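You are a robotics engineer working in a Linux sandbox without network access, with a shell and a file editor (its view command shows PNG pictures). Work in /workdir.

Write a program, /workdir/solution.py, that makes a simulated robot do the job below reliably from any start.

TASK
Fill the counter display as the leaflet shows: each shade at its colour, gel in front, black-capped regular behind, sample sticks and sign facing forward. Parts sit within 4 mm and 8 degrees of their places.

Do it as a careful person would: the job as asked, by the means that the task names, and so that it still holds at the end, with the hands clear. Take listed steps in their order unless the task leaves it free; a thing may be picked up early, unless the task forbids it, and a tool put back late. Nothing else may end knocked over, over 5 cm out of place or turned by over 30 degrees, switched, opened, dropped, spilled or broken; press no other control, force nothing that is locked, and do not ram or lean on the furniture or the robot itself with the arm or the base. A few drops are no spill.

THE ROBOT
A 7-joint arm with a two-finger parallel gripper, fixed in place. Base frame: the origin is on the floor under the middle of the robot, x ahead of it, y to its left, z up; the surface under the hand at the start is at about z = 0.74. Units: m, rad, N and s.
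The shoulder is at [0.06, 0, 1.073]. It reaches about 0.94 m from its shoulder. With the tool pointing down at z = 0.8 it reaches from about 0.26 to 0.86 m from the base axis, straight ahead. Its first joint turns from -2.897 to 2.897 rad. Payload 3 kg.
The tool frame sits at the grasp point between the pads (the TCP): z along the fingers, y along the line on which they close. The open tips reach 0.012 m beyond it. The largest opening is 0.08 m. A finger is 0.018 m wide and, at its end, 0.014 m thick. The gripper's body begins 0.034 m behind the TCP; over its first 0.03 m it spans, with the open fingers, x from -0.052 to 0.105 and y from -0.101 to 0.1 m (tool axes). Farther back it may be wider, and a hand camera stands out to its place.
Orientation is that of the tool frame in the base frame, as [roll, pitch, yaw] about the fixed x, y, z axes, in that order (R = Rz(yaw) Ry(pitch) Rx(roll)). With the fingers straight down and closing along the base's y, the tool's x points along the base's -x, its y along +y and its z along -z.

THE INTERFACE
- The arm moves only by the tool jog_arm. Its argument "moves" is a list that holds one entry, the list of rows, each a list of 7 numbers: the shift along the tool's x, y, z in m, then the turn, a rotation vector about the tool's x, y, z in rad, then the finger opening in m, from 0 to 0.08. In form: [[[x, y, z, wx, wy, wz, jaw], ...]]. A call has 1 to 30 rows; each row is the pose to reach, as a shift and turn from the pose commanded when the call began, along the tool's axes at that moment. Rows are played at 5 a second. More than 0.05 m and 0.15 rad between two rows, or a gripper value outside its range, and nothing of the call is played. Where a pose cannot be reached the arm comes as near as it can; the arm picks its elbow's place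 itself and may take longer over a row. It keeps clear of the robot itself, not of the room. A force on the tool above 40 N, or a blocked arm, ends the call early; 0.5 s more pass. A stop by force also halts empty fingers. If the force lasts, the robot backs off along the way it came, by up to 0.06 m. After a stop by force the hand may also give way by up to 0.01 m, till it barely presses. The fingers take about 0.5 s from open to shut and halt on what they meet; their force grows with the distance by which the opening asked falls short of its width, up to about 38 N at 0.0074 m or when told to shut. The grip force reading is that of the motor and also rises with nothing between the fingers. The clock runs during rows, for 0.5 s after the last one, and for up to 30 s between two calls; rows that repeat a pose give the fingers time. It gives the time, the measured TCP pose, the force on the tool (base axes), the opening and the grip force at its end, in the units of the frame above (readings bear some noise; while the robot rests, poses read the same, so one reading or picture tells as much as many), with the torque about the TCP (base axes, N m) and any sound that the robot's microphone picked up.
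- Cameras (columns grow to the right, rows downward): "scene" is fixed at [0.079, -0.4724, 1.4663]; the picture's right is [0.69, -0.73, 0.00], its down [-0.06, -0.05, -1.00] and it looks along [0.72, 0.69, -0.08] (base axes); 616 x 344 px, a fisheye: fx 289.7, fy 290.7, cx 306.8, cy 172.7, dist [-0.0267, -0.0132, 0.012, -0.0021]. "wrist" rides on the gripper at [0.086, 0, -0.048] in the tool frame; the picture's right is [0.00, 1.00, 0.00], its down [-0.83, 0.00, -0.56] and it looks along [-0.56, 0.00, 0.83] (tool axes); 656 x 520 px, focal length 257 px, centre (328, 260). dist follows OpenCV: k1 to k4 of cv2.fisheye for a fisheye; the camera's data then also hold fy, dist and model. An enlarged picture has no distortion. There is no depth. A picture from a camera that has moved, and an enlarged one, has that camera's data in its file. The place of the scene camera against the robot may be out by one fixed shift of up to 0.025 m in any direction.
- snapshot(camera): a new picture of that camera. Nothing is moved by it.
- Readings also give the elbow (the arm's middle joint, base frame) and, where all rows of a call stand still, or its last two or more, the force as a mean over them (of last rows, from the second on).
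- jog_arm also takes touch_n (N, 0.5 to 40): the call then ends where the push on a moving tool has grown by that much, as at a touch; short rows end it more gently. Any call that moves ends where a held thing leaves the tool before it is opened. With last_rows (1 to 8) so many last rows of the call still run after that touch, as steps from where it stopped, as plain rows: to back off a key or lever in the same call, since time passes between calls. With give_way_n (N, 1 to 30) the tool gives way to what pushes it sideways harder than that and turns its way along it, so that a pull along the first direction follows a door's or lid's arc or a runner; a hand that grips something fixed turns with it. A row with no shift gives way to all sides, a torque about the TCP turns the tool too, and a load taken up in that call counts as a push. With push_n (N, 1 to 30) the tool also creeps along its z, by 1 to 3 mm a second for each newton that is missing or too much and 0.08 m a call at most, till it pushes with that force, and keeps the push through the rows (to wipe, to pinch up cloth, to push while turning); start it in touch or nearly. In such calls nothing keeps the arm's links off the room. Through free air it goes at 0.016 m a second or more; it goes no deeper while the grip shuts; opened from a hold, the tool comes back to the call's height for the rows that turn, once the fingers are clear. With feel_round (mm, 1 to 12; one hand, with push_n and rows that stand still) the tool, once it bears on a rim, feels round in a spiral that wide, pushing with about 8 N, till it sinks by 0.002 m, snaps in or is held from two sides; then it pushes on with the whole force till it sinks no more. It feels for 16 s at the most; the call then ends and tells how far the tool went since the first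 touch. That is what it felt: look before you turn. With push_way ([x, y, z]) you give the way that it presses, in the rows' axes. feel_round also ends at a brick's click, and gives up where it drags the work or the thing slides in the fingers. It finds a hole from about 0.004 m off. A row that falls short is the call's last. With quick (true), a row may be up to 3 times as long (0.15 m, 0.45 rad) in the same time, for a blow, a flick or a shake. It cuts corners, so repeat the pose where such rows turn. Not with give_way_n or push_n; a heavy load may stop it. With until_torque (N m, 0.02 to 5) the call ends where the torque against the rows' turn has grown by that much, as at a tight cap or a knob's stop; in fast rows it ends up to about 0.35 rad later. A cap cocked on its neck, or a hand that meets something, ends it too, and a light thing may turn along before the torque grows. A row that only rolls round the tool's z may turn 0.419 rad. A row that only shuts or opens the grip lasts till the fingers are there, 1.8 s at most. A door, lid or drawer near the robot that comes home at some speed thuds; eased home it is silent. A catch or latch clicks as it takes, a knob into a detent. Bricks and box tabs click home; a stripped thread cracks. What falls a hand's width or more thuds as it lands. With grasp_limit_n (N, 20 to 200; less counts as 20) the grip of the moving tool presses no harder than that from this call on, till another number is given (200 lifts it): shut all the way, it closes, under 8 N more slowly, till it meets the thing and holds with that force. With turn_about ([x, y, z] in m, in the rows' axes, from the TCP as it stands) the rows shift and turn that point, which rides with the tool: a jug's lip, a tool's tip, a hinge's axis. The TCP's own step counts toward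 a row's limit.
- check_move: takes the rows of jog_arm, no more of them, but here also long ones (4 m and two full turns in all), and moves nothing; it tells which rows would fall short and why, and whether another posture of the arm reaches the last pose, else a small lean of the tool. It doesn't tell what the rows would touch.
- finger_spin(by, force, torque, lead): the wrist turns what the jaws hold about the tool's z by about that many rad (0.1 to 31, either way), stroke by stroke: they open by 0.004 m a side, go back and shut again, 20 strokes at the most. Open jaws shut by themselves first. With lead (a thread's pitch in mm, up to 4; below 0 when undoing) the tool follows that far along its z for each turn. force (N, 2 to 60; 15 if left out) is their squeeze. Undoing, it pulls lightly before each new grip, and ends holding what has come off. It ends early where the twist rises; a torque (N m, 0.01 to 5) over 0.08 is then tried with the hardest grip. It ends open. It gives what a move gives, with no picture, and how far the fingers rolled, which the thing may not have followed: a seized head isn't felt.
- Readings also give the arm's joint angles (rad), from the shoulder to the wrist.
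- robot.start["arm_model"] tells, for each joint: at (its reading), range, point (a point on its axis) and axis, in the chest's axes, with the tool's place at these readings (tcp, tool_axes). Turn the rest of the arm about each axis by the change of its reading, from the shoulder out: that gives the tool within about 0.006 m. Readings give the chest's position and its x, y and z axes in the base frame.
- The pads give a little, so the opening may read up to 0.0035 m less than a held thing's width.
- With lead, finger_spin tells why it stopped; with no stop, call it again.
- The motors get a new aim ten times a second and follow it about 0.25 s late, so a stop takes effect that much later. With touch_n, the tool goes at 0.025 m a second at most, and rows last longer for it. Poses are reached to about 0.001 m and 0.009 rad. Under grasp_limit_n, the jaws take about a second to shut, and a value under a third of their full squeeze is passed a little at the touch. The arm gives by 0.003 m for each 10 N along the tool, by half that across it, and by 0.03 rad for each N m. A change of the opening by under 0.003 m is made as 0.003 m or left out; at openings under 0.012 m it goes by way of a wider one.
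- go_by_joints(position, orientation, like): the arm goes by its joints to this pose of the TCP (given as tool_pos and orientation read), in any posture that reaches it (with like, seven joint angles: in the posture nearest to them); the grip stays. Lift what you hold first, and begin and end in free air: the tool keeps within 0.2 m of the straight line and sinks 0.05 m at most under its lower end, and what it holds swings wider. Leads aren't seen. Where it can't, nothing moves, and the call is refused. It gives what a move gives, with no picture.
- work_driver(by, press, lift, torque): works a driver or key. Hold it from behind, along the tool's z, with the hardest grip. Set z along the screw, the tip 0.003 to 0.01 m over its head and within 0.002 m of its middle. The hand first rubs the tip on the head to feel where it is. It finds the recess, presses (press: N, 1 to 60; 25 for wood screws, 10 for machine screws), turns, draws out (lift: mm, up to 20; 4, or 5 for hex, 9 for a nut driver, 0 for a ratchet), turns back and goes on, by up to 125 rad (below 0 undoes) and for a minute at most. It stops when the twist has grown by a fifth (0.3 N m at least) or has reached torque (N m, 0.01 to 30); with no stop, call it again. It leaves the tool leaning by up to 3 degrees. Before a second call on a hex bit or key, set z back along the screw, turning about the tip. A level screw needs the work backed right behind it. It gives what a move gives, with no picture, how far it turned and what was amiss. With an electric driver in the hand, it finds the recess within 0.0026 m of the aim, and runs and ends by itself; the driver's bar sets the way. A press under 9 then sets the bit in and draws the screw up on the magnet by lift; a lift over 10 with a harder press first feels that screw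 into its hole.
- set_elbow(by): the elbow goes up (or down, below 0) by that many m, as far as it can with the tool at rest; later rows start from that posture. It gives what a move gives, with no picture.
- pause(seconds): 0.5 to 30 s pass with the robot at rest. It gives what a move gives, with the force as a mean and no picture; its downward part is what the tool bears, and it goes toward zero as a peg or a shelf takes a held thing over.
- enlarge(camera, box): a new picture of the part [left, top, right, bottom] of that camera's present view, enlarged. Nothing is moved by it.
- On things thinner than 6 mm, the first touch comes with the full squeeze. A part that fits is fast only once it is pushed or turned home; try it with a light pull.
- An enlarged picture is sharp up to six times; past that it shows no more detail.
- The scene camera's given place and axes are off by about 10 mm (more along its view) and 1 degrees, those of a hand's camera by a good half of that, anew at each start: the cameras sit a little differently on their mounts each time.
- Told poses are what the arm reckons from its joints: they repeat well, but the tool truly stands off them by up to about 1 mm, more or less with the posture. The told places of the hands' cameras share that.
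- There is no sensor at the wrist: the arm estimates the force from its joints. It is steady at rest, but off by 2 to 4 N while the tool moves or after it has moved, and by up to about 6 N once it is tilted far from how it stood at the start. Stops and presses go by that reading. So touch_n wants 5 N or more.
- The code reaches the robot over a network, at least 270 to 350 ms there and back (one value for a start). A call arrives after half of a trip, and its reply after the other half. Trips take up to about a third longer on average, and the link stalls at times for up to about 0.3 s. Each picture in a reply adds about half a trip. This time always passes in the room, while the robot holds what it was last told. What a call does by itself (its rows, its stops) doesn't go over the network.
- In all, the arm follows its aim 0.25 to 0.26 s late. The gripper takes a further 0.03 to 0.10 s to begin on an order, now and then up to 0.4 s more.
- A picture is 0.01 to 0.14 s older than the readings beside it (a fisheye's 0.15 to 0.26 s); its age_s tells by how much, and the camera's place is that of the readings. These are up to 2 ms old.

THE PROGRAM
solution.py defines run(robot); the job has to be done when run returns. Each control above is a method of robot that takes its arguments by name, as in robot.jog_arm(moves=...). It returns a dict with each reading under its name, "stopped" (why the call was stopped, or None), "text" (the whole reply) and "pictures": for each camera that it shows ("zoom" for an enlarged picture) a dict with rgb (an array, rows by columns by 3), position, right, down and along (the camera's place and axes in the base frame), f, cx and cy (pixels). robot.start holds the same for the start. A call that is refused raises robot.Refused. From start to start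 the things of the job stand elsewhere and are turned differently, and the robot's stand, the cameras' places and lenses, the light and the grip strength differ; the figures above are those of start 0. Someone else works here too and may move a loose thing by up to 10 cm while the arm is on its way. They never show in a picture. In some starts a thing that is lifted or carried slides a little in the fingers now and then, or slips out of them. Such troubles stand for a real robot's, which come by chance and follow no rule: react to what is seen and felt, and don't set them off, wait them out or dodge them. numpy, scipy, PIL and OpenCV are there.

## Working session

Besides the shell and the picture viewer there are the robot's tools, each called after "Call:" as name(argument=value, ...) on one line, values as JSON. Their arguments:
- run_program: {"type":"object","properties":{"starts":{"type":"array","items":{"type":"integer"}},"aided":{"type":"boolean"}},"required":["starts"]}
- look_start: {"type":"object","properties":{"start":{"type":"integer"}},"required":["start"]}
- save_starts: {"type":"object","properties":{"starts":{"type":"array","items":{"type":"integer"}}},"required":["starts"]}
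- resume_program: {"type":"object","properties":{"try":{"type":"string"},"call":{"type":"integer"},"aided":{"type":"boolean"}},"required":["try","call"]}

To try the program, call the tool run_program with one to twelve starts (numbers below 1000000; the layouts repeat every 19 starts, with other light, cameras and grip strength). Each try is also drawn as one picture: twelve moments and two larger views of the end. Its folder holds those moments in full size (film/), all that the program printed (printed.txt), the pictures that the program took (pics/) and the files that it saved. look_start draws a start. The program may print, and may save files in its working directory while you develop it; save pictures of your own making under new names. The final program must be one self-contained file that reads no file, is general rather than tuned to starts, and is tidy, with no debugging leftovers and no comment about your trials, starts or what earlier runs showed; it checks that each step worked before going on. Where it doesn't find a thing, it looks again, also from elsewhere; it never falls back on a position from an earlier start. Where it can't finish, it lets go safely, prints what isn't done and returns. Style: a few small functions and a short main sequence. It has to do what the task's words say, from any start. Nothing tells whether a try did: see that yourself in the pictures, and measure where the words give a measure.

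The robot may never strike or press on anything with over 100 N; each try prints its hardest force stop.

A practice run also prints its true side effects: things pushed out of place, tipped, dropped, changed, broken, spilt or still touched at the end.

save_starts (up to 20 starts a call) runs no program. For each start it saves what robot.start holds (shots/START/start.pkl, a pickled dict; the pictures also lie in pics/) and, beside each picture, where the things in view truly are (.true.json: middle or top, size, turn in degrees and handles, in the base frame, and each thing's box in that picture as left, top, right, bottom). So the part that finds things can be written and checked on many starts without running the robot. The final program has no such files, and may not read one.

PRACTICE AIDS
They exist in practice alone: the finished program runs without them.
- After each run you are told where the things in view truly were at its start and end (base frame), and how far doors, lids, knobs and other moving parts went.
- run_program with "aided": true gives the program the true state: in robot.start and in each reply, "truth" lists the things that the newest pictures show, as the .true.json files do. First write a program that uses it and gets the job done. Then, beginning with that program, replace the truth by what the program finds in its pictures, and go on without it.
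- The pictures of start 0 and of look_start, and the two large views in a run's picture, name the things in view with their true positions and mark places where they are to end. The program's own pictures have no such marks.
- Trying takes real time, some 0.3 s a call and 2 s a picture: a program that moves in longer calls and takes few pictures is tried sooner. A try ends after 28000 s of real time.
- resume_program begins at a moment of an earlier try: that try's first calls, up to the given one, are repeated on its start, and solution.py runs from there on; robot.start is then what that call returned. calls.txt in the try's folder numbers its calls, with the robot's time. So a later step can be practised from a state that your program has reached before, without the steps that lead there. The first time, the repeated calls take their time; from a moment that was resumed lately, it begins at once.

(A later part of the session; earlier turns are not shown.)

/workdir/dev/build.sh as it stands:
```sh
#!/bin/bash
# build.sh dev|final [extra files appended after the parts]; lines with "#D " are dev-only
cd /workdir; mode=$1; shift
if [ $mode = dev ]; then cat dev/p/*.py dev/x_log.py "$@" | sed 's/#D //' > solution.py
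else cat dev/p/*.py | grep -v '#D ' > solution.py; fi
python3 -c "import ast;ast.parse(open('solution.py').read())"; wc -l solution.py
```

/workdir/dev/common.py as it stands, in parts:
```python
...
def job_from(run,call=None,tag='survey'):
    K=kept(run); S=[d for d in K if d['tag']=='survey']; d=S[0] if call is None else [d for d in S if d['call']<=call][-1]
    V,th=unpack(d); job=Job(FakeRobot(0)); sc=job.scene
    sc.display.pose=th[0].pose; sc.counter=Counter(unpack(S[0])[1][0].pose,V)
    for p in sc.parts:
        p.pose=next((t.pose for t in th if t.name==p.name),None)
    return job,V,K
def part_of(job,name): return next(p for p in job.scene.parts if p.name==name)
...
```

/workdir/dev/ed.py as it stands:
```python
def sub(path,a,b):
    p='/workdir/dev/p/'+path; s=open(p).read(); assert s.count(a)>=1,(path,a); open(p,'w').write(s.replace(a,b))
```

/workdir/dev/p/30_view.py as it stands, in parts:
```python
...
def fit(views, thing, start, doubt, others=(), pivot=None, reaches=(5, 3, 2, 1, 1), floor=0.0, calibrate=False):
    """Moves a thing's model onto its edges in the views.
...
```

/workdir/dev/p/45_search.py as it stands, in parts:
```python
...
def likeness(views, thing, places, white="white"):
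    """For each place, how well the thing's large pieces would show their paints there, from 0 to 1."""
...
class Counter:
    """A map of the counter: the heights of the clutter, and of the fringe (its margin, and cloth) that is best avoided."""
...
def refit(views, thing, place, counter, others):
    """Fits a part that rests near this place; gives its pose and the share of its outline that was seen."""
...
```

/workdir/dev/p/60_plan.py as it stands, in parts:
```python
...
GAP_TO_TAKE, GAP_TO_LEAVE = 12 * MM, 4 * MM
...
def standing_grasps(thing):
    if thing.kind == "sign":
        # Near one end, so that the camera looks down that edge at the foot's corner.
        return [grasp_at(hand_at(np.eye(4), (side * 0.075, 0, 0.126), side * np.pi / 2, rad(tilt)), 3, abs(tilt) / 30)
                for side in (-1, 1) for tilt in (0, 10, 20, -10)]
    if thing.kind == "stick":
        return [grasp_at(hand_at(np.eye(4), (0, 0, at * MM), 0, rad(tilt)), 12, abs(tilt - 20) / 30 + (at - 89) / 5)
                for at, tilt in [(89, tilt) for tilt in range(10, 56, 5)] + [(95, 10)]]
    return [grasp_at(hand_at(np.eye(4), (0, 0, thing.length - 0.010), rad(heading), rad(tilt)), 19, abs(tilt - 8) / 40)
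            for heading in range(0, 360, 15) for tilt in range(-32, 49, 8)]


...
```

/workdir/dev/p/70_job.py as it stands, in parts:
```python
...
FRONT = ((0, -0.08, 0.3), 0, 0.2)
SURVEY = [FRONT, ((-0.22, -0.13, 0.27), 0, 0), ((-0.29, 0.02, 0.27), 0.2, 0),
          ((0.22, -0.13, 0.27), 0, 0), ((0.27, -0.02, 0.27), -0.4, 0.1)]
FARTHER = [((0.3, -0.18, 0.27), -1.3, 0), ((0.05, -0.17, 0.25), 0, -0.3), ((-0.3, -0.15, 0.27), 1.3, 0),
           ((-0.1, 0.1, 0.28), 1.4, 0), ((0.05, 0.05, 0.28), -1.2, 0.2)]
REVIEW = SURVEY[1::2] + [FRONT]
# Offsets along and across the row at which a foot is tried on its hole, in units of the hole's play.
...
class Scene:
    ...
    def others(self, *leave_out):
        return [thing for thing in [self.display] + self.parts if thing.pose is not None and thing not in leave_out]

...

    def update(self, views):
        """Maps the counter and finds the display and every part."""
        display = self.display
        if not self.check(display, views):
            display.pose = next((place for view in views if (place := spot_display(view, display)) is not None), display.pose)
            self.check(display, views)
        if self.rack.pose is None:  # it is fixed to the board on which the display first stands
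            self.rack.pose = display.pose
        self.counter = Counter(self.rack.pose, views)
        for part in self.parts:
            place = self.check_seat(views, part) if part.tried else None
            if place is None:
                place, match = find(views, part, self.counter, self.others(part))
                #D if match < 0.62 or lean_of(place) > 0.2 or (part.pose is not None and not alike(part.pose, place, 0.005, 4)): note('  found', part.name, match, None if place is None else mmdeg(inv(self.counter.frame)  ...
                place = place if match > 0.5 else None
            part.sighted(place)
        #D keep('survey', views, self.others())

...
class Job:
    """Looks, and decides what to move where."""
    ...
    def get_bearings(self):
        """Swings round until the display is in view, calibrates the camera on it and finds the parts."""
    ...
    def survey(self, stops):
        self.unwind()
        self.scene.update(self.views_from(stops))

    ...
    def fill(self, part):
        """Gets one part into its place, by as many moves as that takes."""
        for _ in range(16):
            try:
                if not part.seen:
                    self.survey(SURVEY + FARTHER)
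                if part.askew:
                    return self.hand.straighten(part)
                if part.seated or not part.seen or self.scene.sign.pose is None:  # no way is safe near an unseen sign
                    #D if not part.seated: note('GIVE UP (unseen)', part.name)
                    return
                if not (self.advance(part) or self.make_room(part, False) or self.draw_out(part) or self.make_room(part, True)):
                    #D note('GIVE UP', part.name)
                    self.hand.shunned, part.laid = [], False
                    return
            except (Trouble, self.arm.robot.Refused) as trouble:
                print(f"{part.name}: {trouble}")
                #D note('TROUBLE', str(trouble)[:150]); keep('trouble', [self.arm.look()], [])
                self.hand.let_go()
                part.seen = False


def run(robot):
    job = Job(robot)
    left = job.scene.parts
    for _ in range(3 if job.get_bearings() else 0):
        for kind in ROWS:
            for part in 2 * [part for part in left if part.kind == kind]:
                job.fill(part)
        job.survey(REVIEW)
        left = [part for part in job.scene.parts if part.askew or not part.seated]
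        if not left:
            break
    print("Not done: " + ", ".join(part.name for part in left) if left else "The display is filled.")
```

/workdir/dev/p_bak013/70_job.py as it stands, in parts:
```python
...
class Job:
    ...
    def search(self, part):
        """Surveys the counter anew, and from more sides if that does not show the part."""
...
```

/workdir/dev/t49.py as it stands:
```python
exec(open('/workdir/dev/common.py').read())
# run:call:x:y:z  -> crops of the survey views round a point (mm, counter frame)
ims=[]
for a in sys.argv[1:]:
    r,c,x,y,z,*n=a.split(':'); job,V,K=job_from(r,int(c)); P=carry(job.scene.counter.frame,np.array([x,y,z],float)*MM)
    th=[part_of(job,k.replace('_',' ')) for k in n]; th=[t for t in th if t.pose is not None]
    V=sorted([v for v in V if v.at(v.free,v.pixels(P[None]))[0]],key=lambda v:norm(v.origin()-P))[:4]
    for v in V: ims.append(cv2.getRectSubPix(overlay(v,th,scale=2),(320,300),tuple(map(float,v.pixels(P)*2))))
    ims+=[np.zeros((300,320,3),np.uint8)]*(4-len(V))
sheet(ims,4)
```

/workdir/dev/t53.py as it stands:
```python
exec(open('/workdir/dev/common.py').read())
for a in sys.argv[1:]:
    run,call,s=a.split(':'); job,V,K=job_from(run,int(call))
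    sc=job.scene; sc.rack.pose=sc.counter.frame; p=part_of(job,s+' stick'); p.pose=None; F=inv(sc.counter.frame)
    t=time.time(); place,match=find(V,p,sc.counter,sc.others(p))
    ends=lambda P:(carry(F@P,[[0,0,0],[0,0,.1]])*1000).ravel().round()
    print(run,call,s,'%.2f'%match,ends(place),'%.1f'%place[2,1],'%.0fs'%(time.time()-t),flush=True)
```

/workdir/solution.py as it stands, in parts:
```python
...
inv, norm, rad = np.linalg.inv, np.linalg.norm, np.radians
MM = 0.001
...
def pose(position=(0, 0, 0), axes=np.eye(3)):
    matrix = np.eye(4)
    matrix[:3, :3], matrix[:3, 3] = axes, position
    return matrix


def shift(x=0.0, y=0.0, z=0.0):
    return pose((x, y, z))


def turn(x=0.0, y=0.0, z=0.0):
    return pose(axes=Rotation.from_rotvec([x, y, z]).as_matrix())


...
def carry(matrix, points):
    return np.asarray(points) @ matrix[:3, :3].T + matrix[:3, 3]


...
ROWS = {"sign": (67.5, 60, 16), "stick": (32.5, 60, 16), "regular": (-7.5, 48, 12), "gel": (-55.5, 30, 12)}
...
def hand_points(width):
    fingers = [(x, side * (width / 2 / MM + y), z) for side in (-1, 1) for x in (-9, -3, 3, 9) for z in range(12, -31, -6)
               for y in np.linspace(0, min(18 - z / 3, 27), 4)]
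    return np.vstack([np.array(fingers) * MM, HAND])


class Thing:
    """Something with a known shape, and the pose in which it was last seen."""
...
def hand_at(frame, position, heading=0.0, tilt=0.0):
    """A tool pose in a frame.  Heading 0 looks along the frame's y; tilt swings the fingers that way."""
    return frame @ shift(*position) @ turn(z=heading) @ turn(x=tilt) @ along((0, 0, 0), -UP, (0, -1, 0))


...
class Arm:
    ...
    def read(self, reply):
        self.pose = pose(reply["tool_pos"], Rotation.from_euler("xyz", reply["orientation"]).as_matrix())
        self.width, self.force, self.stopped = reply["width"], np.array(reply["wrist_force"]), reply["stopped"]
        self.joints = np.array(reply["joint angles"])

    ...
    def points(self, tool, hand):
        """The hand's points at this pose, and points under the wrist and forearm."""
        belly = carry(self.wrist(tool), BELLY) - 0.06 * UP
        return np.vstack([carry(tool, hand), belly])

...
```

```bash
cd /workdir/dev; python - <<'EOF'
exec(open('/workdir/dev/ed.py').read())
sub('60_plan.py','''                for at, tilt in [(89, tilt) for tilt in range(10, 56, 5)] + [(95, 10)]]''','''                for at, steepest in ((89, 56), (95, 26)) for tilt in np.arange(10, steepest, 2.5)]''')
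sub('70_job.py','''            for part in 2 * [part for part in left if part.kind == kind]:''','''            for part in 2 * [part for part in job.scene.parts if part.kind in ("sign", kind)]:''')
EOF
sed -i 's/steepest/most/g' p/60_plan.py; cat x_log.py | head -50; ./build.sh dev; python -c "import ast;ast.parse(open('/workdir/solution.py').read())"
```

```text
import pickle, time
np.set_printoptions(precision=2,suppress=True,linewidth=200)
LOG=open('log.txt','w'); KEPT=[]; CALLS=[0,{}]
def mmdeg(T): v=to_vector(T); return np.r_[v[:3]*1000,np.degrees(v[3:])]
def note(*a): print(f'[{CALLS[0]}]',*[f'{x:.2f}' if isinstance(x,(float,np.floating)) else x for x in a],file=LOG,flush=True)
def keep(tag,views,things,**kw):
    import zlib
    V=[dict(png=cv2.imencode('.png',v.raw)[1],told=v.told,f=v.f,centre=v.centre,width=2*abs(v.fingers[0].points[0,1])+0.001) for v in views]
    with open('kept.pkl','ab') as f: pickle.dump(dict(tag=tag,call=CALLS[0],views=V,eye=dict(views[0].eye.__dict__),things=[(t.kind,t.shade,t.pose) for t in things],truth=CALLS[1],**kw),f)
class Counted:
    def __init__(s,r): s.r=r; s.start=r.start; s.Refused=r.Refused
    def __getattr__(s,n):
        def f(**k):
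            CALLS[0]+=1; r=getattr(s.r,n)(**k)
            CALLS[1].update({t['name']:t for t in r.get('truth') or []})
            if n!='check_move' and ((r.get('stopped') and 'as much as was asked' not in r['stopped']) or 'ound' in r['text']): note('  !',n,(r.get('stopped') or '')[:150],[l for l in r['text'].splitlines() if 'ound' in l])
            return r
        return f
_run=run
def run(robot):
    t=time.process_time(); _run(Counted(robot)); note('end cpu',time.process_time()-t)
def brief(T):
    z=T[:3,2]; return '(%.0f %.0f %.0f h%.0f t%.0f>%.0f)'%(*T[:3,3]*1000,np.degrees(np.arctan2(-T[1,1],-T[0,1])),np.degrees(np.arccos(min(1,-z[2]))),np.degrees(np.arctan2(-z[0],z[1])))
1458 solution.py
```

Call:
run_program(starts=[204,201,210,206], aided=true)

```text
start 204: the program ran to its end; ended at 1099 s after 470 calls; force stops 0; side effects: none; picture: runs/022_start204/film.png
truly, at the start (base frame, m): stepped counter display middle [0.24, 0.624, 0.774], turned 0.0 degrees; pink gel tester middle [0.433, 0.532, 0.787], turned -81.0 degrees; pink regular tester middle [0.035, 0.69, 0.79], turned 0.0 degrees; pink sample stick middle [0.468, 0.767, 0.798], turned 0.0 degrees; orange gel tester middle [0.608, 0.56, 0.779], turned 131.0 degrees; orange regular tester middle [-0.028, 0.625, 0.79], turned 34.0 degrees; yellow gel tester middle [0.029, 0.529, 0.787], turned -159.0 degrees; yellow regular tester middle [0.558, 0.481, 0.782], turned 30.0 degrees; yellow sample stick middle [0.511, 0.767, 0.798], turned 0.0 degrees; green gel tester middle [-0.043, 0.692, 0.787], turned -148.0 degrees; green regular tester middle [0.604, 0.688, 0.756], turned -89.0 degrees; blue gel tester middle [0.079, 0.452, 0.755], turned 5.0 degrees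; blue regular tester middle [0.445, 0.69, 0.79], turned 17.0 degrees; purple gel tester middle [0.031, 0.59, 0.787], turned -18.0 degrees; purple regular tester middle [0.477, 0.445, 0.782], turned 44.0 degrees; purple sample stick middle [0.425, 0.767, 0.798], turned 0.0 degrees
truly, at the end (base frame, m): stepped counter display middle [0.241, 0.625, 0.774], turned 0.0 degrees; pink gel tester middle [0.131, 0.569, 0.797], turned -111.0 degrees; pink regular tester middle [0.131, 0.618, 0.818], turned 79.0 degrees; pink sample stick middle [0.131, 0.658, 0.834], turned 0.0 degrees; orange gel tester middle [0.175, 0.569, 0.797], turned -153.0 degrees; orange regular tester middle [0.175, 0.617, 0.818], turned -161.0 degrees; orange sample stick middle [0.175, 0.658, 0.834], turned 0.0 degrees; yellow gel tester middle [0.219, 0.57, 0.797], turned -159.0 degrees; yellow regular tester middle [0.219, 0.618, 0.818], turned -30.0 degrees; yellow sample stick middle [0.219, 0.655, 0.834], turned 0.0 degrees; green gel tester middle [0.263, 0.569, 0.797], turned 138.0 degrees; green regular tester middle [0.263, 0.617, 0.818], turned -110.0 degrees; green sample stick middle [0.263, 0.658, 0.834], turned 0.0 degrees; blue gel tester middle [0.308, 0.569, 0.797], turned 153.0 degrees; blue regular tester middle [0.307, 0.617, 0.818], turned 17.0 degrees; blue sample stick middle [0.307, 0.658, 0.834], turned 0.0 degrees
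pink regular: the arm was stopped (stopped in row 4: the held thing left the tool; the commanded pose is now the measured one)
The display is filled.

start 201: the program ran to its end; ended at 804 s after 355 calls; force stops 0; side effects: none; picture: runs/022_start201/film.png
truly, at the start (base frame, m): stepped counter display middle [0.611, 0.343, 0.774], turned -45.0 degrees; pink gel tester middle [0.716, 0.169, 0.787], turned 144.0 degrees; pink regular tester middle [0.513, 0.534, 0.79], turned -45.0 degrees; pink sample stick middle [0.873, 0.282, 0.798], turned -45.0 degrees; orange gel tester middle [0.801, 0.153, 0.787], turned -79.0 degrees; orange regular tester middle [0.422, 0.532, 0.79], turned -11.0 degrees; orange sample stick middle [0.551, 0.605, 0.798], turned -45.0 degrees; yellow gel tester middle [0.377, 0.308, 0.779], turned -142.0 degrees; yellow regular tester middle [0.781, 0.028, 0.782], turned -104.0 degrees; yellow sample stick middle [0.904, 0.252, 0.798], turned -45.0 degrees; green gel tester middle [0.468, 0.578, 0.787], turned -79.0 degrees; green regular tester middle [0.907, 0.14, 0.782], turned 11.0 degrees; green sample stick middle [0.581, 0.574, 0.798], turned -45.0 degrees; blue gel tester middle [0.467, 0.488, 0.787], turned -62.0 degrees; blue regular tester middle [0.803, 0.244, 0.79], turned -28.0 degrees; blue sample stick middle [0.52, 0.635, 0.798], turned -45.0 degrees
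truly, at the end (base frame, m): stepped counter display middle [0.611, 0.343, 0.774], turned -45.0 degrees; pink gel tester middle [0.494, 0.382, 0.797], turned 69.0 degrees; pink regular tester middle [0.528, 0.415, 0.818], turned 15.0 degrees; pink sample stick middle [0.557, 0.444, 0.834], turned -45.0 degrees; orange gel tester middle [0.525, 0.35, 0.797], turned -3.0 degrees; orange regular tester middle [0.559, 0.384, 0.818], turned -71.0 degrees; orange sample stick middle [0.588, 0.413, 0.834], turned -45.0 degrees; yellow gel tester middle [0.556, 0.319, 0.797], turned 128.0 degrees; yellow regular tester middle [0.591, 0.353, 0.818], turned -178.0 degrees; yellow sample stick middle [0.619, 0.381, 0.834], turned -45.0 degrees; green gel tester middle [0.588, 0.289, 0.797], turned -19.0 degrees; green regular tester middle [0.621, 0.322, 0.818], turned 42.0 degrees; green sample stick middle [0.65, 0.35, 0.834], turned -45.0 degrees; blue gel tester middle [0.619, 0.258, 0.797], turned 42.0 degrees; blue regular tester middle [0.652, 0.291, 0.818], turned -44.0 degrees; blue sample stick middle [0.681, 0.32, 0.834], turned -45.0 degrees
The display is filled.

start 210: the program ran to its end; ended at 771 s after 344 calls; force stops 0; side effects: none; picture: runs/022_start210/film.png
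truly, at the start (base frame, m): stepped counter display middle [0.611, 0.343, 0.774], turned -45.0 degrees; pink gel tester middle [0.665, 0.119, 0.779], turned 77.0 degrees; pink regular tester middle [0.513, 0.534, 0.79], turned -45.0 degrees; pink sample stick middle [0.873, 0.282, 0.798], turned -45.0 degrees; orange gel tester middle [0.769, 0.116, 0.787], turned 130.0 degrees; orange regular tester middle [0.422, 0.532, 0.79], turned -11.0 degrees; orange sample stick middle [0.551, 0.605, 0.798], turned -45.0 degrees; yellow gel tester middle [0.353, 0.318, 0.779], turned -139.0 degrees; yellow regular tester middle [0.718, -0.008, 0.782], turned 66.0 degrees; yellow sample stick middle [0.904, 0.252, 0.798], turned -45.0 degrees; green gel tester middle [0.468, 0.578, 0.787], turned -79.0 degrees; green regular tester middle [0.864, 0.189, 0.79], turned 121.0 degrees; green sample stick middle [0.581, 0.574, 0.798], turned -45.0 degrees; blue gel tester middle [0.429, 0.432, 0.787], turned -151.0 degrees; blue regular tester middle [0.803, 0.244, 0.79], turned -28.0 degrees; blue sample stick middle [0.52, 0.635, 0.798], turned -45.0 degrees
truly, at the end (base frame, m): stepped counter display middle [0.611, 0.343, 0.774], turned -45.0 degrees; pink gel tester middle [0.494, 0.382, 0.797], turned 2.0 degrees; pink regular tester middle [0.528, 0.416, 0.818], turned 14.0 degrees; pink sample stick middle [0.557, 0.444, 0.834], turned -45.0 degrees; orange gel tester middle [0.526, 0.351, 0.797], turned 54.0 degrees; orange regular tester middle [0.56, 0.385, 0.818], turned 34.0 degrees; orange sample stick middle [0.588, 0.413, 0.834], turned -45.0 degrees; yellow gel tester middle [0.557, 0.32, 0.797], turned 86.0 degrees; yellow regular tester middle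 [0.591, 0.354, 0.818], turned -9.0 degrees; yellow sample stick middle [0.62, 0.382, 0.834], turned -45.0 degrees; green gel tester middle [0.588, 0.288, 0.797], turned -19.0 degrees; green regular tester middle [0.622, 0.322, 0.818], turned -178.0 degrees; green sample stick middle [0.65, 0.351, 0.834], turned -45.0 degrees; blue gel tester middle [0.619, 0.258, 0.797], turned -75.0 degrees; blue regular tester middle [0.653, 0.291, 0.818], turned -58.0 degrees; blue sample stick middle [0.681, 0.319, 0.834], turned -45.0 degrees
The display is filled.

start 206: the program ran to its end; ended at 902 s after 409 calls; force stops 0; side effects: none; picture: runs/022_start206/film.png
truly, at the start (base frame, m): stepped counter display middle [0.24, 0.625, 0.774], turned 0.0 degrees; pink gel tester middle [0.46, 0.406, 0.779], turned -12.0 degrees; pink regular tester middle [0.035, 0.69, 0.79], turned 0.0 degrees; pink sample stick middle [0.468, 0.767, 0.798], turned 0.0 degrees; orange gel tester middle [0.499, 0.532, 0.787], turned -3.0 degrees; orange regular tester middle [-0.052, 0.608, 0.79], turned 94.0 degrees; orange sample stick middle [0.012, 0.767, 0.798], turned 0.0 degrees; yellow gel tester middle [0.047, 0.588, 0.787], turned -154.0 degrees; yellow regular tester middle [0.535, 0.409, 0.782], turned -98.0 degrees; yellow sample stick middle [0.511, 0.767, 0.798], turned 0.0 degrees; green gel tester middle [-0.028, 0.69, 0.787], turned -34.0 degrees; green regular tester middle [0.508, 0.69, 0.79], turned -17.0 degrees; green sample stick middle [0.055, 0.767, 0.798], turned 0.0 degrees; blue gel tester middle [-0.023, 0.539, 0.787], turned 28.0 degrees; blue regular tester middle [0.445, 0.69, 0.79], turned 17.0 degrees; blue sample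 stick middle [-0.031, 0.767, 0.798], turned 0.0 degrees
truly, at the end (base frame, m): stepped counter display middle [0.24, 0.625, 0.774], turned 0.0 degrees; pink gel tester middle [0.131, 0.57, 0.797], turned -86.0 degrees; pink regular tester middle [0.131, 0.617, 0.818], turned 60.0 degrees; pink sample stick middle [0.131, 0.657, 0.834], turned 0.0 degrees; orange gel tester middle [0.175, 0.569, 0.797], turned 73.0 degrees; orange regular tester middle [0.175, 0.617, 0.818], turned 34.0 degrees; orange sample stick middle [0.175, 0.658, 0.834], turned 0.0 degrees; yellow gel tester middle [0.219, 0.569, 0.797], turned -79.0 degrees; yellow regular tester middle [0.219, 0.617, 0.818], turned -113.0 degrees; yellow sample stick middle [0.219, 0.654, 0.834], turned 0.0 degrees; green gel tester middle [0.263, 0.569, 0.797], turned -109.0 degrees; green regular tester middle [0.263, 0.617, 0.818], turned -47.0 degrees; green sample stick middle [0.263, 0.658, 0.834], turned 0.0 degrees; blue gel tester middle [0.307, 0.57, 0.797], turned -107.0 degrees; blue regular tester middle [0.307, 0.617, 0.818], turned 1.0 degrees; blue sample stick middle [0.307, 0.658, 0.834], turned 0.0 degrees
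green gel: the hand met something on its way to the green gel
The display is filled.
```

```bash
cd /workdir/dev; cat brief.sh; grep -a -B6 -A8 "TROUBLE" ../runs/022_start206/log.txt | cut -c1-220; for s in 201 204 206 210; do echo $s; grep -a "seat sign\|straighten\|end cpu\|unwind\|short:" ../runs/022_start$s/log.txt | cut -c1-160; done
```

```text
#!/bin/bash
# brief.sh run... : the unusual lines of a log
for r in "$@"; do for d in /workdir/runs/$r*/; do echo "== $(basename $d) tries $(grep -c 'try end' $d/log.txt) takes $(grep -c '  grip' $d/log.txt) $(tail -1 $d/log.txt | cut -c1-40)"
grep "TROUBLE\|GIVE\|  !\|blocked\|make room\|seat .* False\|STOP" $d/log.txt | grep -v "arm was stopped" | cut -c1-${W:-120} | head -${N:-14}; done; done
[311]   try end [-0.15  0.49 -3.44  0.   -0.01 -0.22] [-2.1 -1.7 -1.5]
[312]   bottom [  0.04   0.37 -11.54   0.1    0.07  -0.21] [-0.9 -0.8 -0.7]
[315]   seat yellow gel True 0.87 [ 0.84 -0.07  0.78] [0.51 0.07 0.  ]
[315] green gel 2.90 take (-269 66 76 h-45 t48>-45) leave (22 -55 85 h30 t48>30)
[318]   look 0.85 [ 0.88 -0.06  0.39 -0.03  0.08  0.  ]
[320]   blocked [-32.64  -0.26 -29.82  -0.26  -0.16   0.16] [ 1.2 -1.9  0.5] it fell short
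[320] TROUBLE the hand met something on its way to the green gel
[344]   display 0.91 [ 0.17 -0.13  0.  ]
[344]   seat sign True 0.75 [-0.8  -0.5  -0.21] [0.17 0.03 0.13]
[344]   seat pink stick True 0.76 [ 0.26  1.8  -0.4 ] [-1.43  0.29  0.01]
[344]   seat orange stick True 0.75 [-0.09  2.37 -0.48] [-2.71  0.22  0.01]
[344]   seat yellow stick True 0.82 [ 0.47 -2.23 -0.8 ] [ 2.35 -0.28  0.01]
[344]   seat green stick True 0.72 [-0.02  2.44 -0.57] [-2.96  0.11 -0.  ]
[344]   seat blue stick True 0.82 [ 0.06  2.45 -0.7 ] [-2.91  0.03 -0.01]
[344]   seat purple stick True 0.85 [ 0.07  2.59 -1.02] [-3.06 -0.2   0.01]
201
[40]   seat sign True 0.98 [-0.79  0.95  0.57] [ 0.85 -0.03 -0.03]
[42] unwind [ 1.41  0.04 -0.9   2.07  0.03  1.05 -0.29]
[340]   seat sign True 0.61 [-0.35 -0.65  1.01] [ 2.49 -0.01 -0.04]
[340] straighten
[348]   seat sign True 0.97 [-0.53  1.51  0.64] [ 1.21 -0.12 -0.01]
[355]   seat sign True 0.63 [ 0.22  0.33 -0.38] [ 0.56 -0.04  0.21]
[355] end cpu 68.56
204
[40]   seat sign True 0.98 [-0.26  0.74 -0.15] [ 0.64 -0.02  0.02]
[93] unwind [ 1.87  0.05 -0.64  2.05  0.02  1.06 -0.35]
[203]   seat sign True 0.86 [-0.56  0.09 -0.12] [ 0.03 -0.    0.05]
[205] unwind [ 2.25  0.07 -1.03  2.05  0.07  1.06 -0.38]
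[240]   short: 4 would fall short: row 1, 2, 3, 4 (row 1: joint 5, 6 at its end (1 is at the shoulder); short by 0.1 m and 0.017 rad; another posture of the arm
[241] unwind [ 1.87  0.53 -0.4   1.53  2.75 -0.57 -2.05]
[260]   short: 14 would fall short: row 9, 10, 11, 12, 13 (row 9: the arm is stretched; short by 0.015 m and 0.227 rad; another posture of the arm reaches the l
[425] unwind [-0.03  0.13  1.31  2.05 -0.15  1.07 -0.22]
[470]   seat sign True 0.78 [-0.52  1.01 -0.78] [-0.17  0.2   0.09]
[470] end cpu 57.54
206
[39]   seat sign True 0.99 [-0.95  0.54  0.45] [ 0.19 -0.07  0.04]
[105] unwind [ 0.84  0.04  0.4   2.05 -0.02  1.06 -0.32]
[232] unwind [ 0.25  0.07  1.01  2.05 -0.07  1.06 -0.28]
[344]   seat sign True 0.75 [-0.8  -0.5  -0.21] [0.17 0.03 0.13]
[409]   seat sign True 0.79 [-0.06  0.01  0.34] [ 1.34 -0.04 -0.04]
[409] end cpu 55.91
210
[38]   seat sign True 0.99 [-0.8   3.93  0.36] [-2.55 -0.15 -0.04]
[38] straighten
[46]   seat sign True 0.98 [-0.36  0.82  0.02] [ 0.44 -0.17  0.01]
[344]   seat sign True 0.85 [-0.76  0.14 -0.15] [ 0.81 -0.    0.04]
[344] end cpu 40.27
```

View /workdir/runs/022_start204/film.png

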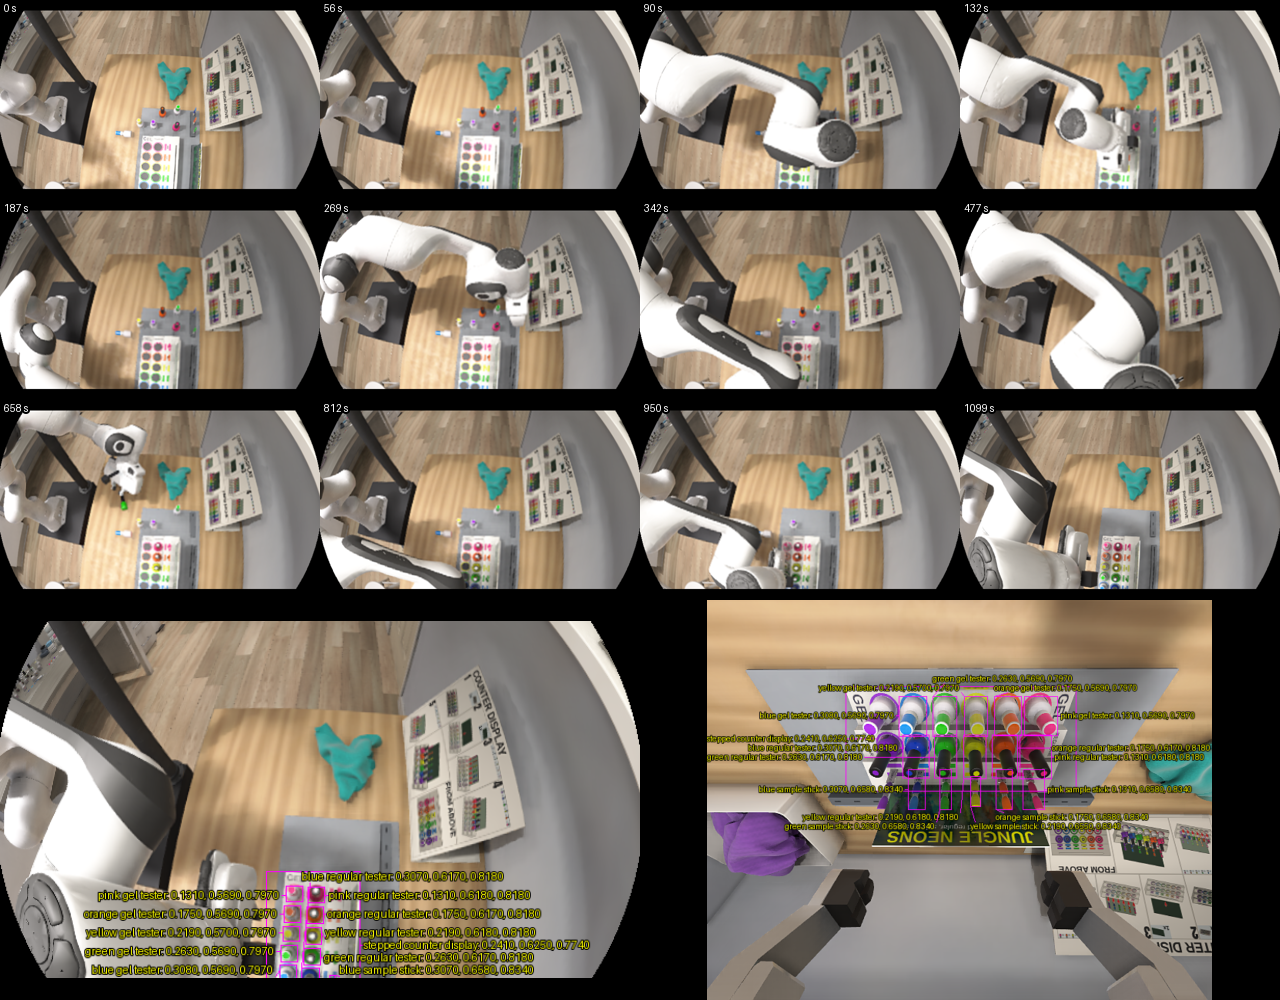

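```bash
cd /workdir/runs/022_start206; ls; grep -a -n "^ *31[6-9]\|^ *32[0-2]" calls.txt | cut -c1-420; grep -a "^\[34[4-9]\]\|^\[35[0-3]\]" log.txt | grep -av seat | cut -c1-200; cd ../022_start204; grep -a "^\[2[2-6][0-9]\]" log.txt | grep -av "  seat\|try end\|display" | cut -c1-230
```

```text
calls.txt
film
film.png
kept.pkl
log.txt
pics
printed.txt
solution.py
316:316 688.8 s check_move
317:317 694.4 s jog_arm
318:318 694.7 s enlarge
319:319 696.5 s jog_arm
320:320 697.5 s jog_arm
321:321 697.8 s snapshot
322:322 699.6 s jog_arm
[344]   display 0.91 [ 0.17 -0.13  0.  ]
[344]   found purple gel 0.58 [-149.08 -155.31   -0.23   -0.     -0.03   -0.  ]
[344] green gel 2.91 take (-268 66 75 h75 t8>75) leave (22 -55 85 h0 t8>0)
[348]   look 0.92 [-0.22 -0.46  0.04  0.02 -0.1   0.  ]
[351]   grip 17.80 [-0.6  0.  -1.3] [ 1.61  0.76  0.07  1.63  0.12  0.7  -1.3 ]
[221] orange regular 2.81 take (-268 1 82 h150 t32>150) leave (-66 -7 110 h-45 t32>-45)
[225]   look 0.84 [-0.14 -0.03  0.13  0.05 -0.04 -0.  ]
[228]   grip 17.90 [ 0.9 -1.2  5.3] [ 1.25  0.94  0.51  1.39 -0.09  1.36 -2.48]
[233]   held 0.83 [-1.13  0.34  0.03 -0.25 -0.48  0.16]
[236]   bottom [  0.54  -0.18 -11.45   0.09   0.04   0.04] [1.5 0.5 1.5]
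[240]   short: 4 would fall short: row 1, 2, 3, 4 (row 1: joint 5, 6 at its end (1 is at the shoulder); short by 0.1 m and 0.017 rad; another posture of the arm reaches the last pose) [ 1.76  0.71 -0.26  1.53  2.73 -0.57 -2.03]
[241] unwind [ 1.87  0.53 -0.4   1.53  2.75 -0.57 -2.05]
[242]    to [ 1.44  0.04 -0.21  2.05  0.01  1.06 -0.33] [-0.22 -0.05 -0.11  0.07  0.04  0.16]
[242] yellow regular 2.70 take (318 -144 74 h75 t32>75) leave (-22 -8 110 h15 t32>15)
[246]   look 0.87 [-0.6   0.3   0.25  0.04 -0.06  0.  ]
[249]   grip 17.90 [-0.1 -0.9  1.8] [ 0.77  1.01 -0.17  1.16  0.59  1.4  -2.46]
[253]   held 0.78 [ 0.02  0.49 -1.46 -0.29 -0.36  0.18]
[256]   bottom [ -0.28  -0.42 -11.2   -0.1   -0.03  -0.16] [-0.4  0.1  2.1]
[259] green regular 5.39 take (337 63 22 h107 t30>-58) leave (379 -259 22 h-137 t29>58)
[260]   short: 14 would fall short: row 9, 10, 11, 12, 13 (row 9: the arm is stretched; short by 0.015 m and 0.227 rad; another posture of the arm reaches the last pose) [ 1.36  0.4  -0.    2.1   1.06  0.28 -1.47]
[261] green regular 5.43 take (337 63 22 h107 t30>-58) leave (-295 -190 22 h-69 t29>126)
[265]   look 0.94 [ 1.12 -0.84 -0.81 -0.39 -1.48 -0.02]
[268]   grip 31.50 [ 1.4 -0.2  3.8] [ 1.04  1.37 -0.2   0.81 -0.13  0.5  -2.23]
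```

```bash
cd /workdir/runs; for d in 0[012]*; do [ -f $d/log.txt ] || continue; inj=$(grep -c "INJECT\|x_drop\|DROP" $d/solution.py); python - "$d" <<'EOF'
import sys,re
d=sys.argv[1]; L=open(d+'/log.txt',errors='ignore').read().splitlines(); S=open(d+'/solution.py').read()
if 'drop' in S.split('import pickle, time')[-1].lower() or 'drop' in S[-3000:].lower(): sys.exit()
n=0; name=''; ev=[]; last=''
for l in L:
    m=re.match(r'\[\d+\] ((?:\w+ )?(?:sign|stick|regular|gel)) [\d.]+ take',l)
    if m: name=m.group(1)
    if '  grip' in l: n+=1; gc=int(l[1:l.index(']')])
    if 'left the tool' in l and '  !' in l: ev.append((n,name,int(l[1:l.index(']')])-gc,re.search(r'row (\d+)',l).group(1)))
print(d,n,ev)
EOF
done
```

```text
009_start15 16 []
010_start14 20 []
010_start15 20 [(17, '', 1, '4')]
010_start9 10 [(9, '', 1, '4')]
011_start14 24 []
011_start9 23 [(4, 'yellow stick', 1, '25'), (15, 'orange gel', 1, '5')]
012_start20 19 []
012_start21 21 []
012_start22 29 [(25, 'purple gel', 1, '5')]
012_start23 21 []
012_start24 19 []
012_start25 29 []
016_start0 0 []
017_start42 22 [(9, 'orange regular', 1, '4')]
017_start44 24 [(16, 'pink gel', 1, '5')]
017_start52 28 [(6, 'blue stick', 2, '15')]
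017_start66 40 [(5, 'green stick', 1, '22'), (7, 'yellow regular', 1, '4'), (9, 'pink gel', 1, '6'), (10, 'pink gel', 1, '5'), (17, 'blue stick', 1, '4'), (38, 'purple gel', 1, '7')]
018_start52 1 []
018_start66 1 []
019_start52 1 []
022_start201 19 []
022_start204 23 [(8, 'pink regular', 1, '4')]
022_start206 20 []
022_start210 19 []
```

```bash
cd /workdir/dev; python - <<'EOF'
exec(open('/workdir/dev/ed.py').read())
s=open('p/70_job.py').read(); i=s.index('def run(robot):')
s=s[:i]+'''def run(robot):
    job = Job(robot)
    left = parts = job.scene.parts
    for _ in range(3 if job.get_bearings() else 0):
        for kind, part in itertools.product(ROWS, 2 * parts):
            if part.kind == kind or part.askew:
                job.fill(part)
        job.survey(REVIEW)
        left = [part for part in parts if part.askew or not part.seated]
        if not left:
            break
    print("Not done: " + ", ".join(part.name for part in left) if left else "The display is filled.")
'''
open('p/70_job.py','w').write(s)
EOF
./build.sh final; cd ..; python -m pyflakes solution.py 2>&1 | head; awk 'length>130' solution.py | wc -l; grep -n "note(\|keep(\|#D\|truth\|open(" solution.py; grep -n "#" solution.py | cut -c1-170; grep -a "  found .* 0\.5[0-9] " runs/022_*/log.txt runs/017_*/log.txt | cut -c1-150
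```

```text
1404 solution.py
python3.13: No module named pyflakes
6
23:# ---------------------------------------------------------------- poses
73:# ---------------------------------------------------------------- the kit, as convex pieces (mm)
77:# Hue and its tolerance in degrees, and the least saturation.
82:# For each kind of part: y of its row, height of the rim and depth of the hole.
84:RACK_SLOTS = [(side * x, 144.1, 26) for side in (-1, 1) for x in (185, 228, 271)]  # the mouths of the sticks' slots
86:STANDS = rad(8)  # the lean up to which a part stands by itself or in a hole
118:    if kind == "foot":  # the low end of a stick
163:# The gripper's body, the block on its back, the camera and its stalk, and the wrist.
182:        self.tried = self.seated = self.askew = False  # whether it was brought to its hole, is home there, and leans
183:        self.laid = False  # whether it was laid down in the open, to be stood up from there
200:# ---------------------------------------------------------------- pictures
274:# ---------------------------------------------------------------- fitting outlines to pictures
289:    narrow = thing.kind == "sign"  # seen edge-on, its short ends and the creases between them tell the most
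319:    # Gloss pales a paint toward its edge, so paint farther in counts too.
379:# ---------------------------------------------------------------- searching pictures
477:        # The leaflet slopes up to the wall; at the front, the wood only ends at the counter's edge.
509:    view.blank(stray, carry(display, box(None, (-135, 135), (-80,), (10, 28)).points), 1)  # the name plates
513:            if piece.paint == "leaf":  # the sign's print has many colours, but a stick may lean in front of it
515:            elif piece.paint == paint and other.kind == "display":  # not the holes in its rings
534:# Leans in degrees, from the likeliest on; how many guesses are tried, unless a match is known, till one is good enough.
577:        floating = 0 if standing else gaps[:, :3].min(1) + gaps[:, 2:].min(1) + sunk[free]  # both halves must rest on something
614:    elif np.all(np.abs((inv(others[0].pose) @ place)[:2, 3]) < (0.158, 0.08)):  # in the display
618:    else:  # in a rack
622:    if thing.kind == "sign":  # in a slot, it leans either way
638:            if best[1] <= enough and thing.kind == "stick" and leans is not STANDING:  # on white, it may climb astray
645:# ---------------------------------------------------------------- the arm
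694:        for before, row in zip(rows[:, 3:6], rows[1:, 3:6]):  # turns are counted on past half a turn
707:            # The servo's steady offset is taken into the aim, but only half of its scatter.
792:# ---------------------------------------------------------------- choosing grasps and ways
794:# The tool's pose in the part's frame as the fingers close, and once they have lined the part up.
795:# For a thin part, the fingers go on down by as much as dip, till they touch what it lies on.
798:HEADROOM = 0.28  # the height of the TCP up to which the wrist passes under the shelf on the wall
842:        # Near one end, so that the camera looks down that edge at the foot's corner.
866:    else:  # a stick on its edge
871:        up += dips * (12 * np.sin(rad(slant)) + 9 * abs(np.cos(rad(slant))) - 12)  # slanting tips reach lower
889:    face_up = 0 if thing.bottle else rad(25) * np.sin(roll)  # so that a stick on its edge sinks onto its back
917:        if max(arm.strain(first), arm.strain(last)) < 1:  # else the way is kept low, where the arm reaches farther
931:# ---------------------------------------------------------------- the job
933:# Places of the hand over the board, with heading and tilt: to calibrate the camera, and to see the counter.
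941:# Offsets along and across the row at which a foot is tried on its hole, in units of the hole's play.
974:        # Each view puts the display off by the camera's shift, turned as the camera was.
1011:        if self.rack.pose is None:  # it is fixed to the board on which the display first stands
1044:        self.part = self.grip = self.origin = None  # what is held, its pose in the tool's frame, and where it was
1045:        self.span = 0.0  # the opening at which it was gripped
1046:        self.shunned = []  # tool poses at which taking a part failed
1072:        if share < 0.6 and lean_of(part.pose) > STANDS:  # it may have rolled
1130:        if part.kind == "stick":  # its foot, which has to meet the slot, has the last word
1149:        self.part.laid, self.part.seen = lean_of(goal) > 0.5, self.part.bottle  # a stick has to be found again
1173:        # With the near corner against the end of the slot, the far corner clears the other end.
1382:                if part.seated or not part.seen or self.scene.sign.pose is None:  # no way is safe near an unseen sign
runs/022_start201/log.txt:[20]   found orange regular 0.56 [-268.47    0.24    7.89   -0.01    0.02   -0.  ]
runs/022_start201/log.txt:[20]   found yellow gel 0.51 [-141.02 -190.33   -0.42    0.02    0.01    0.  ]
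runs/022_start206/log.txt:[19]   found purple gel 0.59 [-149.53 -155.65   -0.25    0.     -0.02   -0.  ]
runs/022_start206/log.txt:[344]   found purple gel 0.58 [-149.08 -155.31   -0.23   -0.     -0.03   -0.  ]
runs/017_start44/log.txt:[18]   found pink gel 0.55 [ 246.15 -176.33   -0.42    0.      0.     -0.  ]
runs/017_start52/log.txt:[196]   found purple regular 0.58 [ 237.21 -178.73   -0.52    0.15   -0.06   -0.  ]
runs/017_start52/log.txt:[350]   found purple regular 0.58 [ 237.34 -178.69   -0.54    0.06   -0.03   -0.  ]
```

```bash
cd /workdir/dev; python t49.py 022_start201:20:-141:-190:40:yellow_gel 022_start206:19:-149:-155:40:purple_gel 022_start201:20:-268:0:40:orange_regular; cp m.png m2.png; cat > t55.py <<'EOF'
exec(open('/workdir/dev/common.py').read())
for a in sys.argv[1:]:
    r,c,n=a.split(':'); job,V,K=job_from(r,int(c)); sc=job.scene; p=part_of(job,n.replace('_',' '))
    print(a,refit(V,p,p.pose,sc.counter,sc.others(p))[1],likeness(V,p,[p.pose]),[ (round(refit([v],p,p.pose,sc.counter,sc.others(p))[1],2),round(likeness([v],p,[p.pose])[0],2)) for v in V])
EOF
python t55.py 022_start201:20:yellow_gel 022_start206:19:purple_gel 022_start201:20:orange_regular 017_start44:18:pink_gel 017_start52:196:purple_regular | sed 's/np.float64//g'
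```

```text
022_start201:20:yellow_gel 0.4857142857142857 [0.52] [((0.57), (0.65)), (0.0, (0.0)), (0.0, (0.0)), (0.0, (0.0)), ((0.64), (0.32)), (0.0, (0.0)), ((0.0), (0.0)), (0.0, (0.0))]
022_start206:19:purple_gel 0.5737704918032787 [0.61] [((0.66), (0.66)), (0.0, (0.0)), (0.0, (0.0)), ((0.61), (0.48)), ((0.76), (0.56)), (0.0, (0.0)), ((0.0), (0.0)), (0.0, (0.0))]
022_start201:20:orange_regular 0.545774647887324 [0.62] [((0.39), (0.17)), (0.0, (0.0)), ((0.48), (0.35)), ((0.4), (0.71)), ((0.45), (0.76)), ((0.73), (0.39)), (0.0, (0.0)), (0.0, (0.0))]
017_start44:18:pink_gel 0.5742574257425742 [0.52] [(0.0, (0.0)), ((0.44), (0.0)), (0.0, (0.0)), (0.0, (0.0)), (0.0, (0.0)), (0.0, (0.0)), ((0.64), (0.48)), (0.0, (0.0))]
017_start52:196:purple_regular 0.6006389776357828 [0.56] [((0.27), (0.0)), (0.0, (0.0)), (0.0, (0.0)), ((0.74), (0.46)), (0.0, (0.0)), ((0.6), (0.14)), ((0.47), (0.66)), (0.0, (0.0)), (0.0, (0.0)), ((0.41), (0.69))]
```

View /workdir/dev/m2.png

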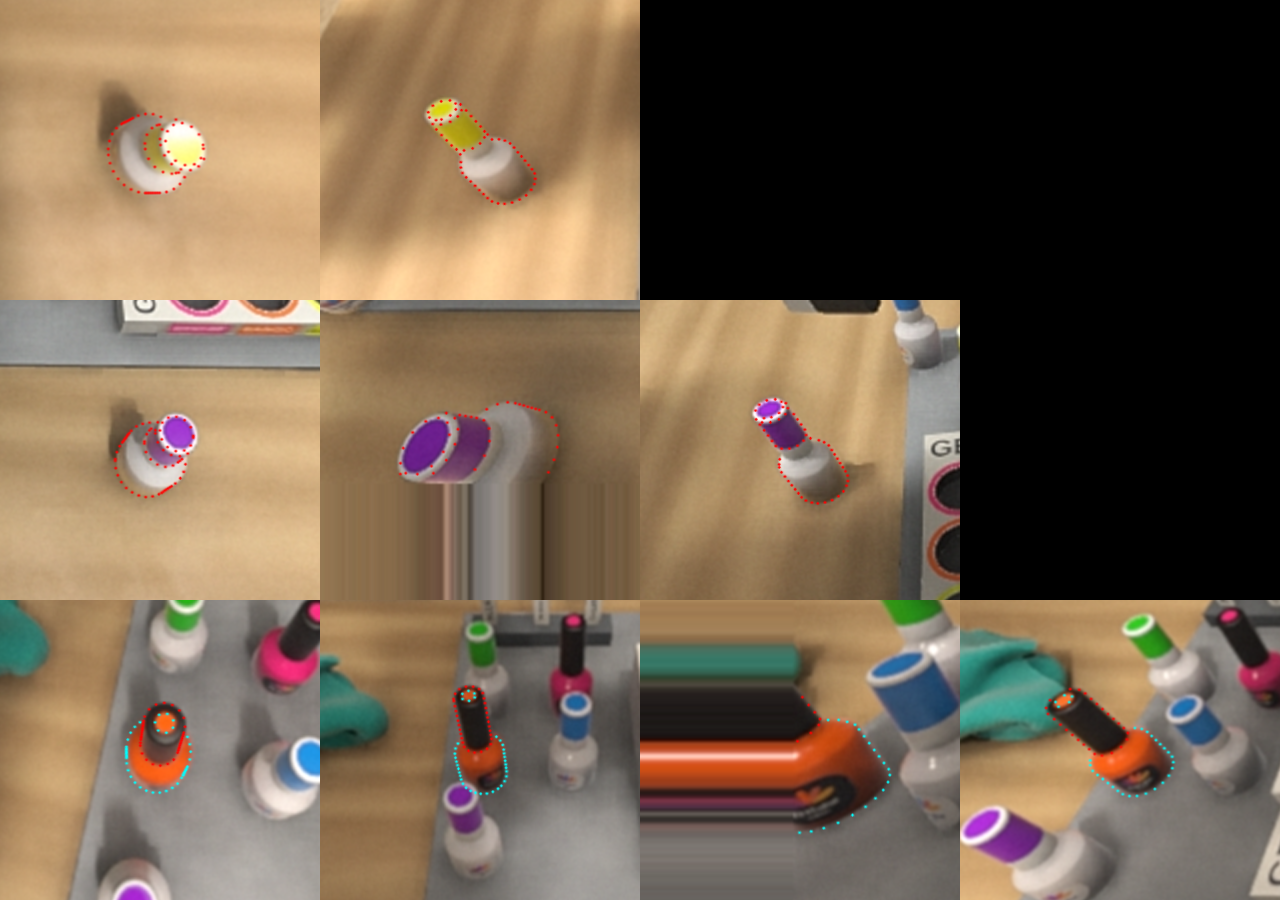

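```bash
cd /workdir/dev; python - <<'EOF'
exec(open('/workdir/dev/ed.py').read())
sub('70_job.py','''    def update(self, views):
        """Maps the counter and finds the display and every part."""''','''    def update(self, views):
        """Maps the counter and finds the display and every part; in a full search, a faint match will do for a bottle."""''')
sub('70_job.py','place = place if match > 0.5 else None','place = place if match > 0.5 - 0.08 * (part.bottle and len(views) >= len(SEARCH)) else None')
sub('70_job.py','REVIEW = SURVEY[1::2] + [FRONT]','SEARCH, REVIEW = SURVEY + FARTHER, SURVEY[1::2] + [FRONT]')
sub('70_job.py','self.survey(SURVEY + FARTHER)','self.survey(SEARCH)')
EOF
./build.sh final; cd ..; awk 'length>130' solution.py | cut -c1-200; python -c "import solution"; cp solution.py dev/final_a.py
```

```text
1404 solution.py
    drawn.sort(key=lambda d: -norm(carry(d[1], d[0].points.mean(0)) - origin) - {"display": 2, "rack": 2, "sign": 1}.get(d[2].kind, 0))
        return [(np.array([pose(axes=counter.frame[:3, :3]) @ turn(z=np.pi * k) @ anchors[0]]), 1) for k in range(len(thing.looks))]
        return np.inf if tight[0] else np.dot(tight[1:], (1.5, 0.8, 0.4, 0.2)) + 0.05 * np.sum(self.counter.fringe[rows, columns] > z)
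        tool = hand_at(level @ shift(0, -up * MM, at) @ turn(y=rad(skew)), (0, 0, 0), rad(roll), rad(slant)) @ turn(z=flip * np.pi)
    lowest = min(carry(place, thing.points)[:, 2].min(), carry(place @ grasp.hold, hand_points(grasp.width + GAP_TO_LEAVE))[:, 2].min() - 2 * MM)
            part.pose = fit([view], Thing("foot"), part.pose, (0.05, 0.05, 0.05, 0.4, 4, 0.05), (), view.tool, (10, 6, 3, 2, 1))[0]
```

```bash
cd /workdir/dev; python - <<'EOF'
exec(open('/workdir/dev/ed.py').read())
sub('30_view.py','''    drawn.sort(key=lambda d: -norm(carry(d[1], d[0].points.mean(0)) - origin) - {"display": 2, "rack": 2, "sign": 1}.get(d[2].kind, 0))
''','''    behind = {"display": 2, "rack": 2, "sign": 1}
    drawn.sort(key=lambda d: -norm(carry(d[1], d[0].points.mean(0)) - origin) - behind.get(d[2].kind, 0))
''')
sub('45_search.py','''        return [(np.array([pose(axes=counter.frame[:3, :3]) @ turn(z=np.pi * k) @ anchors[0]]), 1) for k in range(len(thing.looks))]
''','''        upright = pose(axes=counter.frame[:3, :3])
        return [(np.array([upright @ turn(z=np.pi * k) @ anchors[0]]), 1) for k in range(len(thing.looks))]
''')
sub('45_search.py','''        floating = 0 if standing else gaps[:, :3].min(1) + gaps[:, 2:].min(1) + sunk[free]  # both halves must rest on something
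''','''        # Both halves must rest on something, and not in it.
        floating = 0 if standing else gaps[:, :3].min(1) + gaps[:, 2:].min(1) + sunk[free]
''')
sub('60_plan.py','''        return np.inf if tight[0] else np.dot(tight[1:], (1.5, 0.8, 0.4, 0.2)) + 0.05 * np.sum(self.counter.fringe[rows, columns] > z)
''','''        in_fringe = np.sum(self.counter.fringe[rows, columns] > z)
        return np.inf if tight[0] else np.dot(tight[1:], (1.5, 0.8, 0.4, 0.2)) + 0.05 * in_fringe
''')
sub('60_plan.py','''        tool = hand_at(level @ shift(0, -up * MM, at) @ turn(y=rad(skew)), (0, 0, 0), rad(roll), rad(slant)) @ turn(z=flip * np.pi)
''','''        point = level @ shift(0, -up * MM, at) @ turn(y=rad(skew))
        tool = hand_at(point, (0, 0, 0), rad(roll), rad(slant)) @ turn(z=flip * np.pi)
''')
sub('60_plan.py','''    lowest = min(carry(place, thing.points)[:, 2].min(), carry(place @ grasp.hold, hand_points(grasp.width + GAP_TO_LEAVE))[:, 2].min() - 2 * MM)
''','''    hand = carry(place @ grasp.hold, hand_points(grasp.width + GAP_TO_LEAVE))
    lowest = min(carry(place, thing.points)[:, 2].min(), hand[:, 2].min() - 2 * MM)
''')
sub('70_job.py','''            part.pose = fit([view], Thing("foot"), part.pose, (0.05, 0.05, 0.05, 0.4, 4, 0.05), (), view.tool, (10, 6, 3, 2, 1))[0]
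''','''            part.pose, _ = fit([view], Thing("foot"), part.pose, (0.05, 0.05, 0.05, 0.4, 4, 0.05),
                               pivot=view.tool, reaches=(10, 6, 3, 2, 1))
''')
EOF
./build.sh final; cd ..; python - <<'EOF'
import ast,re,collections
s=open('solution.py').read(); t=ast.parse(s)
names=collections.Counter(re.findall(r'[A-Za-z_]\w*',s))
for n in ast.walk(t):
    if isinstance(n,(ast.FunctionDef,ast.ClassDef)) and names[n.name]<2: print('unused',n.name)
    if isinstance(n,ast.Name) and isinstance(n.ctx,ast.Store) and names[n.id]<2: print('unused var',n.id)
    if isinstance(n,ast.alias) and names[(n.asname or n.name).split('.')[-1]]<2: print('unused import',n.name)
print(sorted(((n.end_lineno-n.lineno+1,n.name) for n in ast.walk(t) if isinstance(n,ast.FunctionDef)),reverse=True)[:8])
print(sum(len(l)>120 for l in s.splitlines()))
EOF
cd dev; python t53.py 021_start103:349:yellow; python t48.py 021_start103:384:green_stick; cp ../solution.py final_a.py
```

```text
1411 solution.py
[(47, 'fit'), (34, 'outline_points'), (32, 'moves'), (29, 'guesses'), (23, 'take'), (19, 'lying_grasps'), (18, 'slot_in'), (18, 'shape_of')]
14
021_start103 349 yellow 0.93 [-22. -85.  51. -22.  15.  48.] -1.0 15s
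021_start103:384:green_stick [  30.33 -181.79    1.84  -85.53    0.88   -1.07]
   insert None
   set_down (32 -121 15 h-1 t4>-2)
  drag (31 -157 20 h150 t0>157)
   True 0.6137256622314453
```

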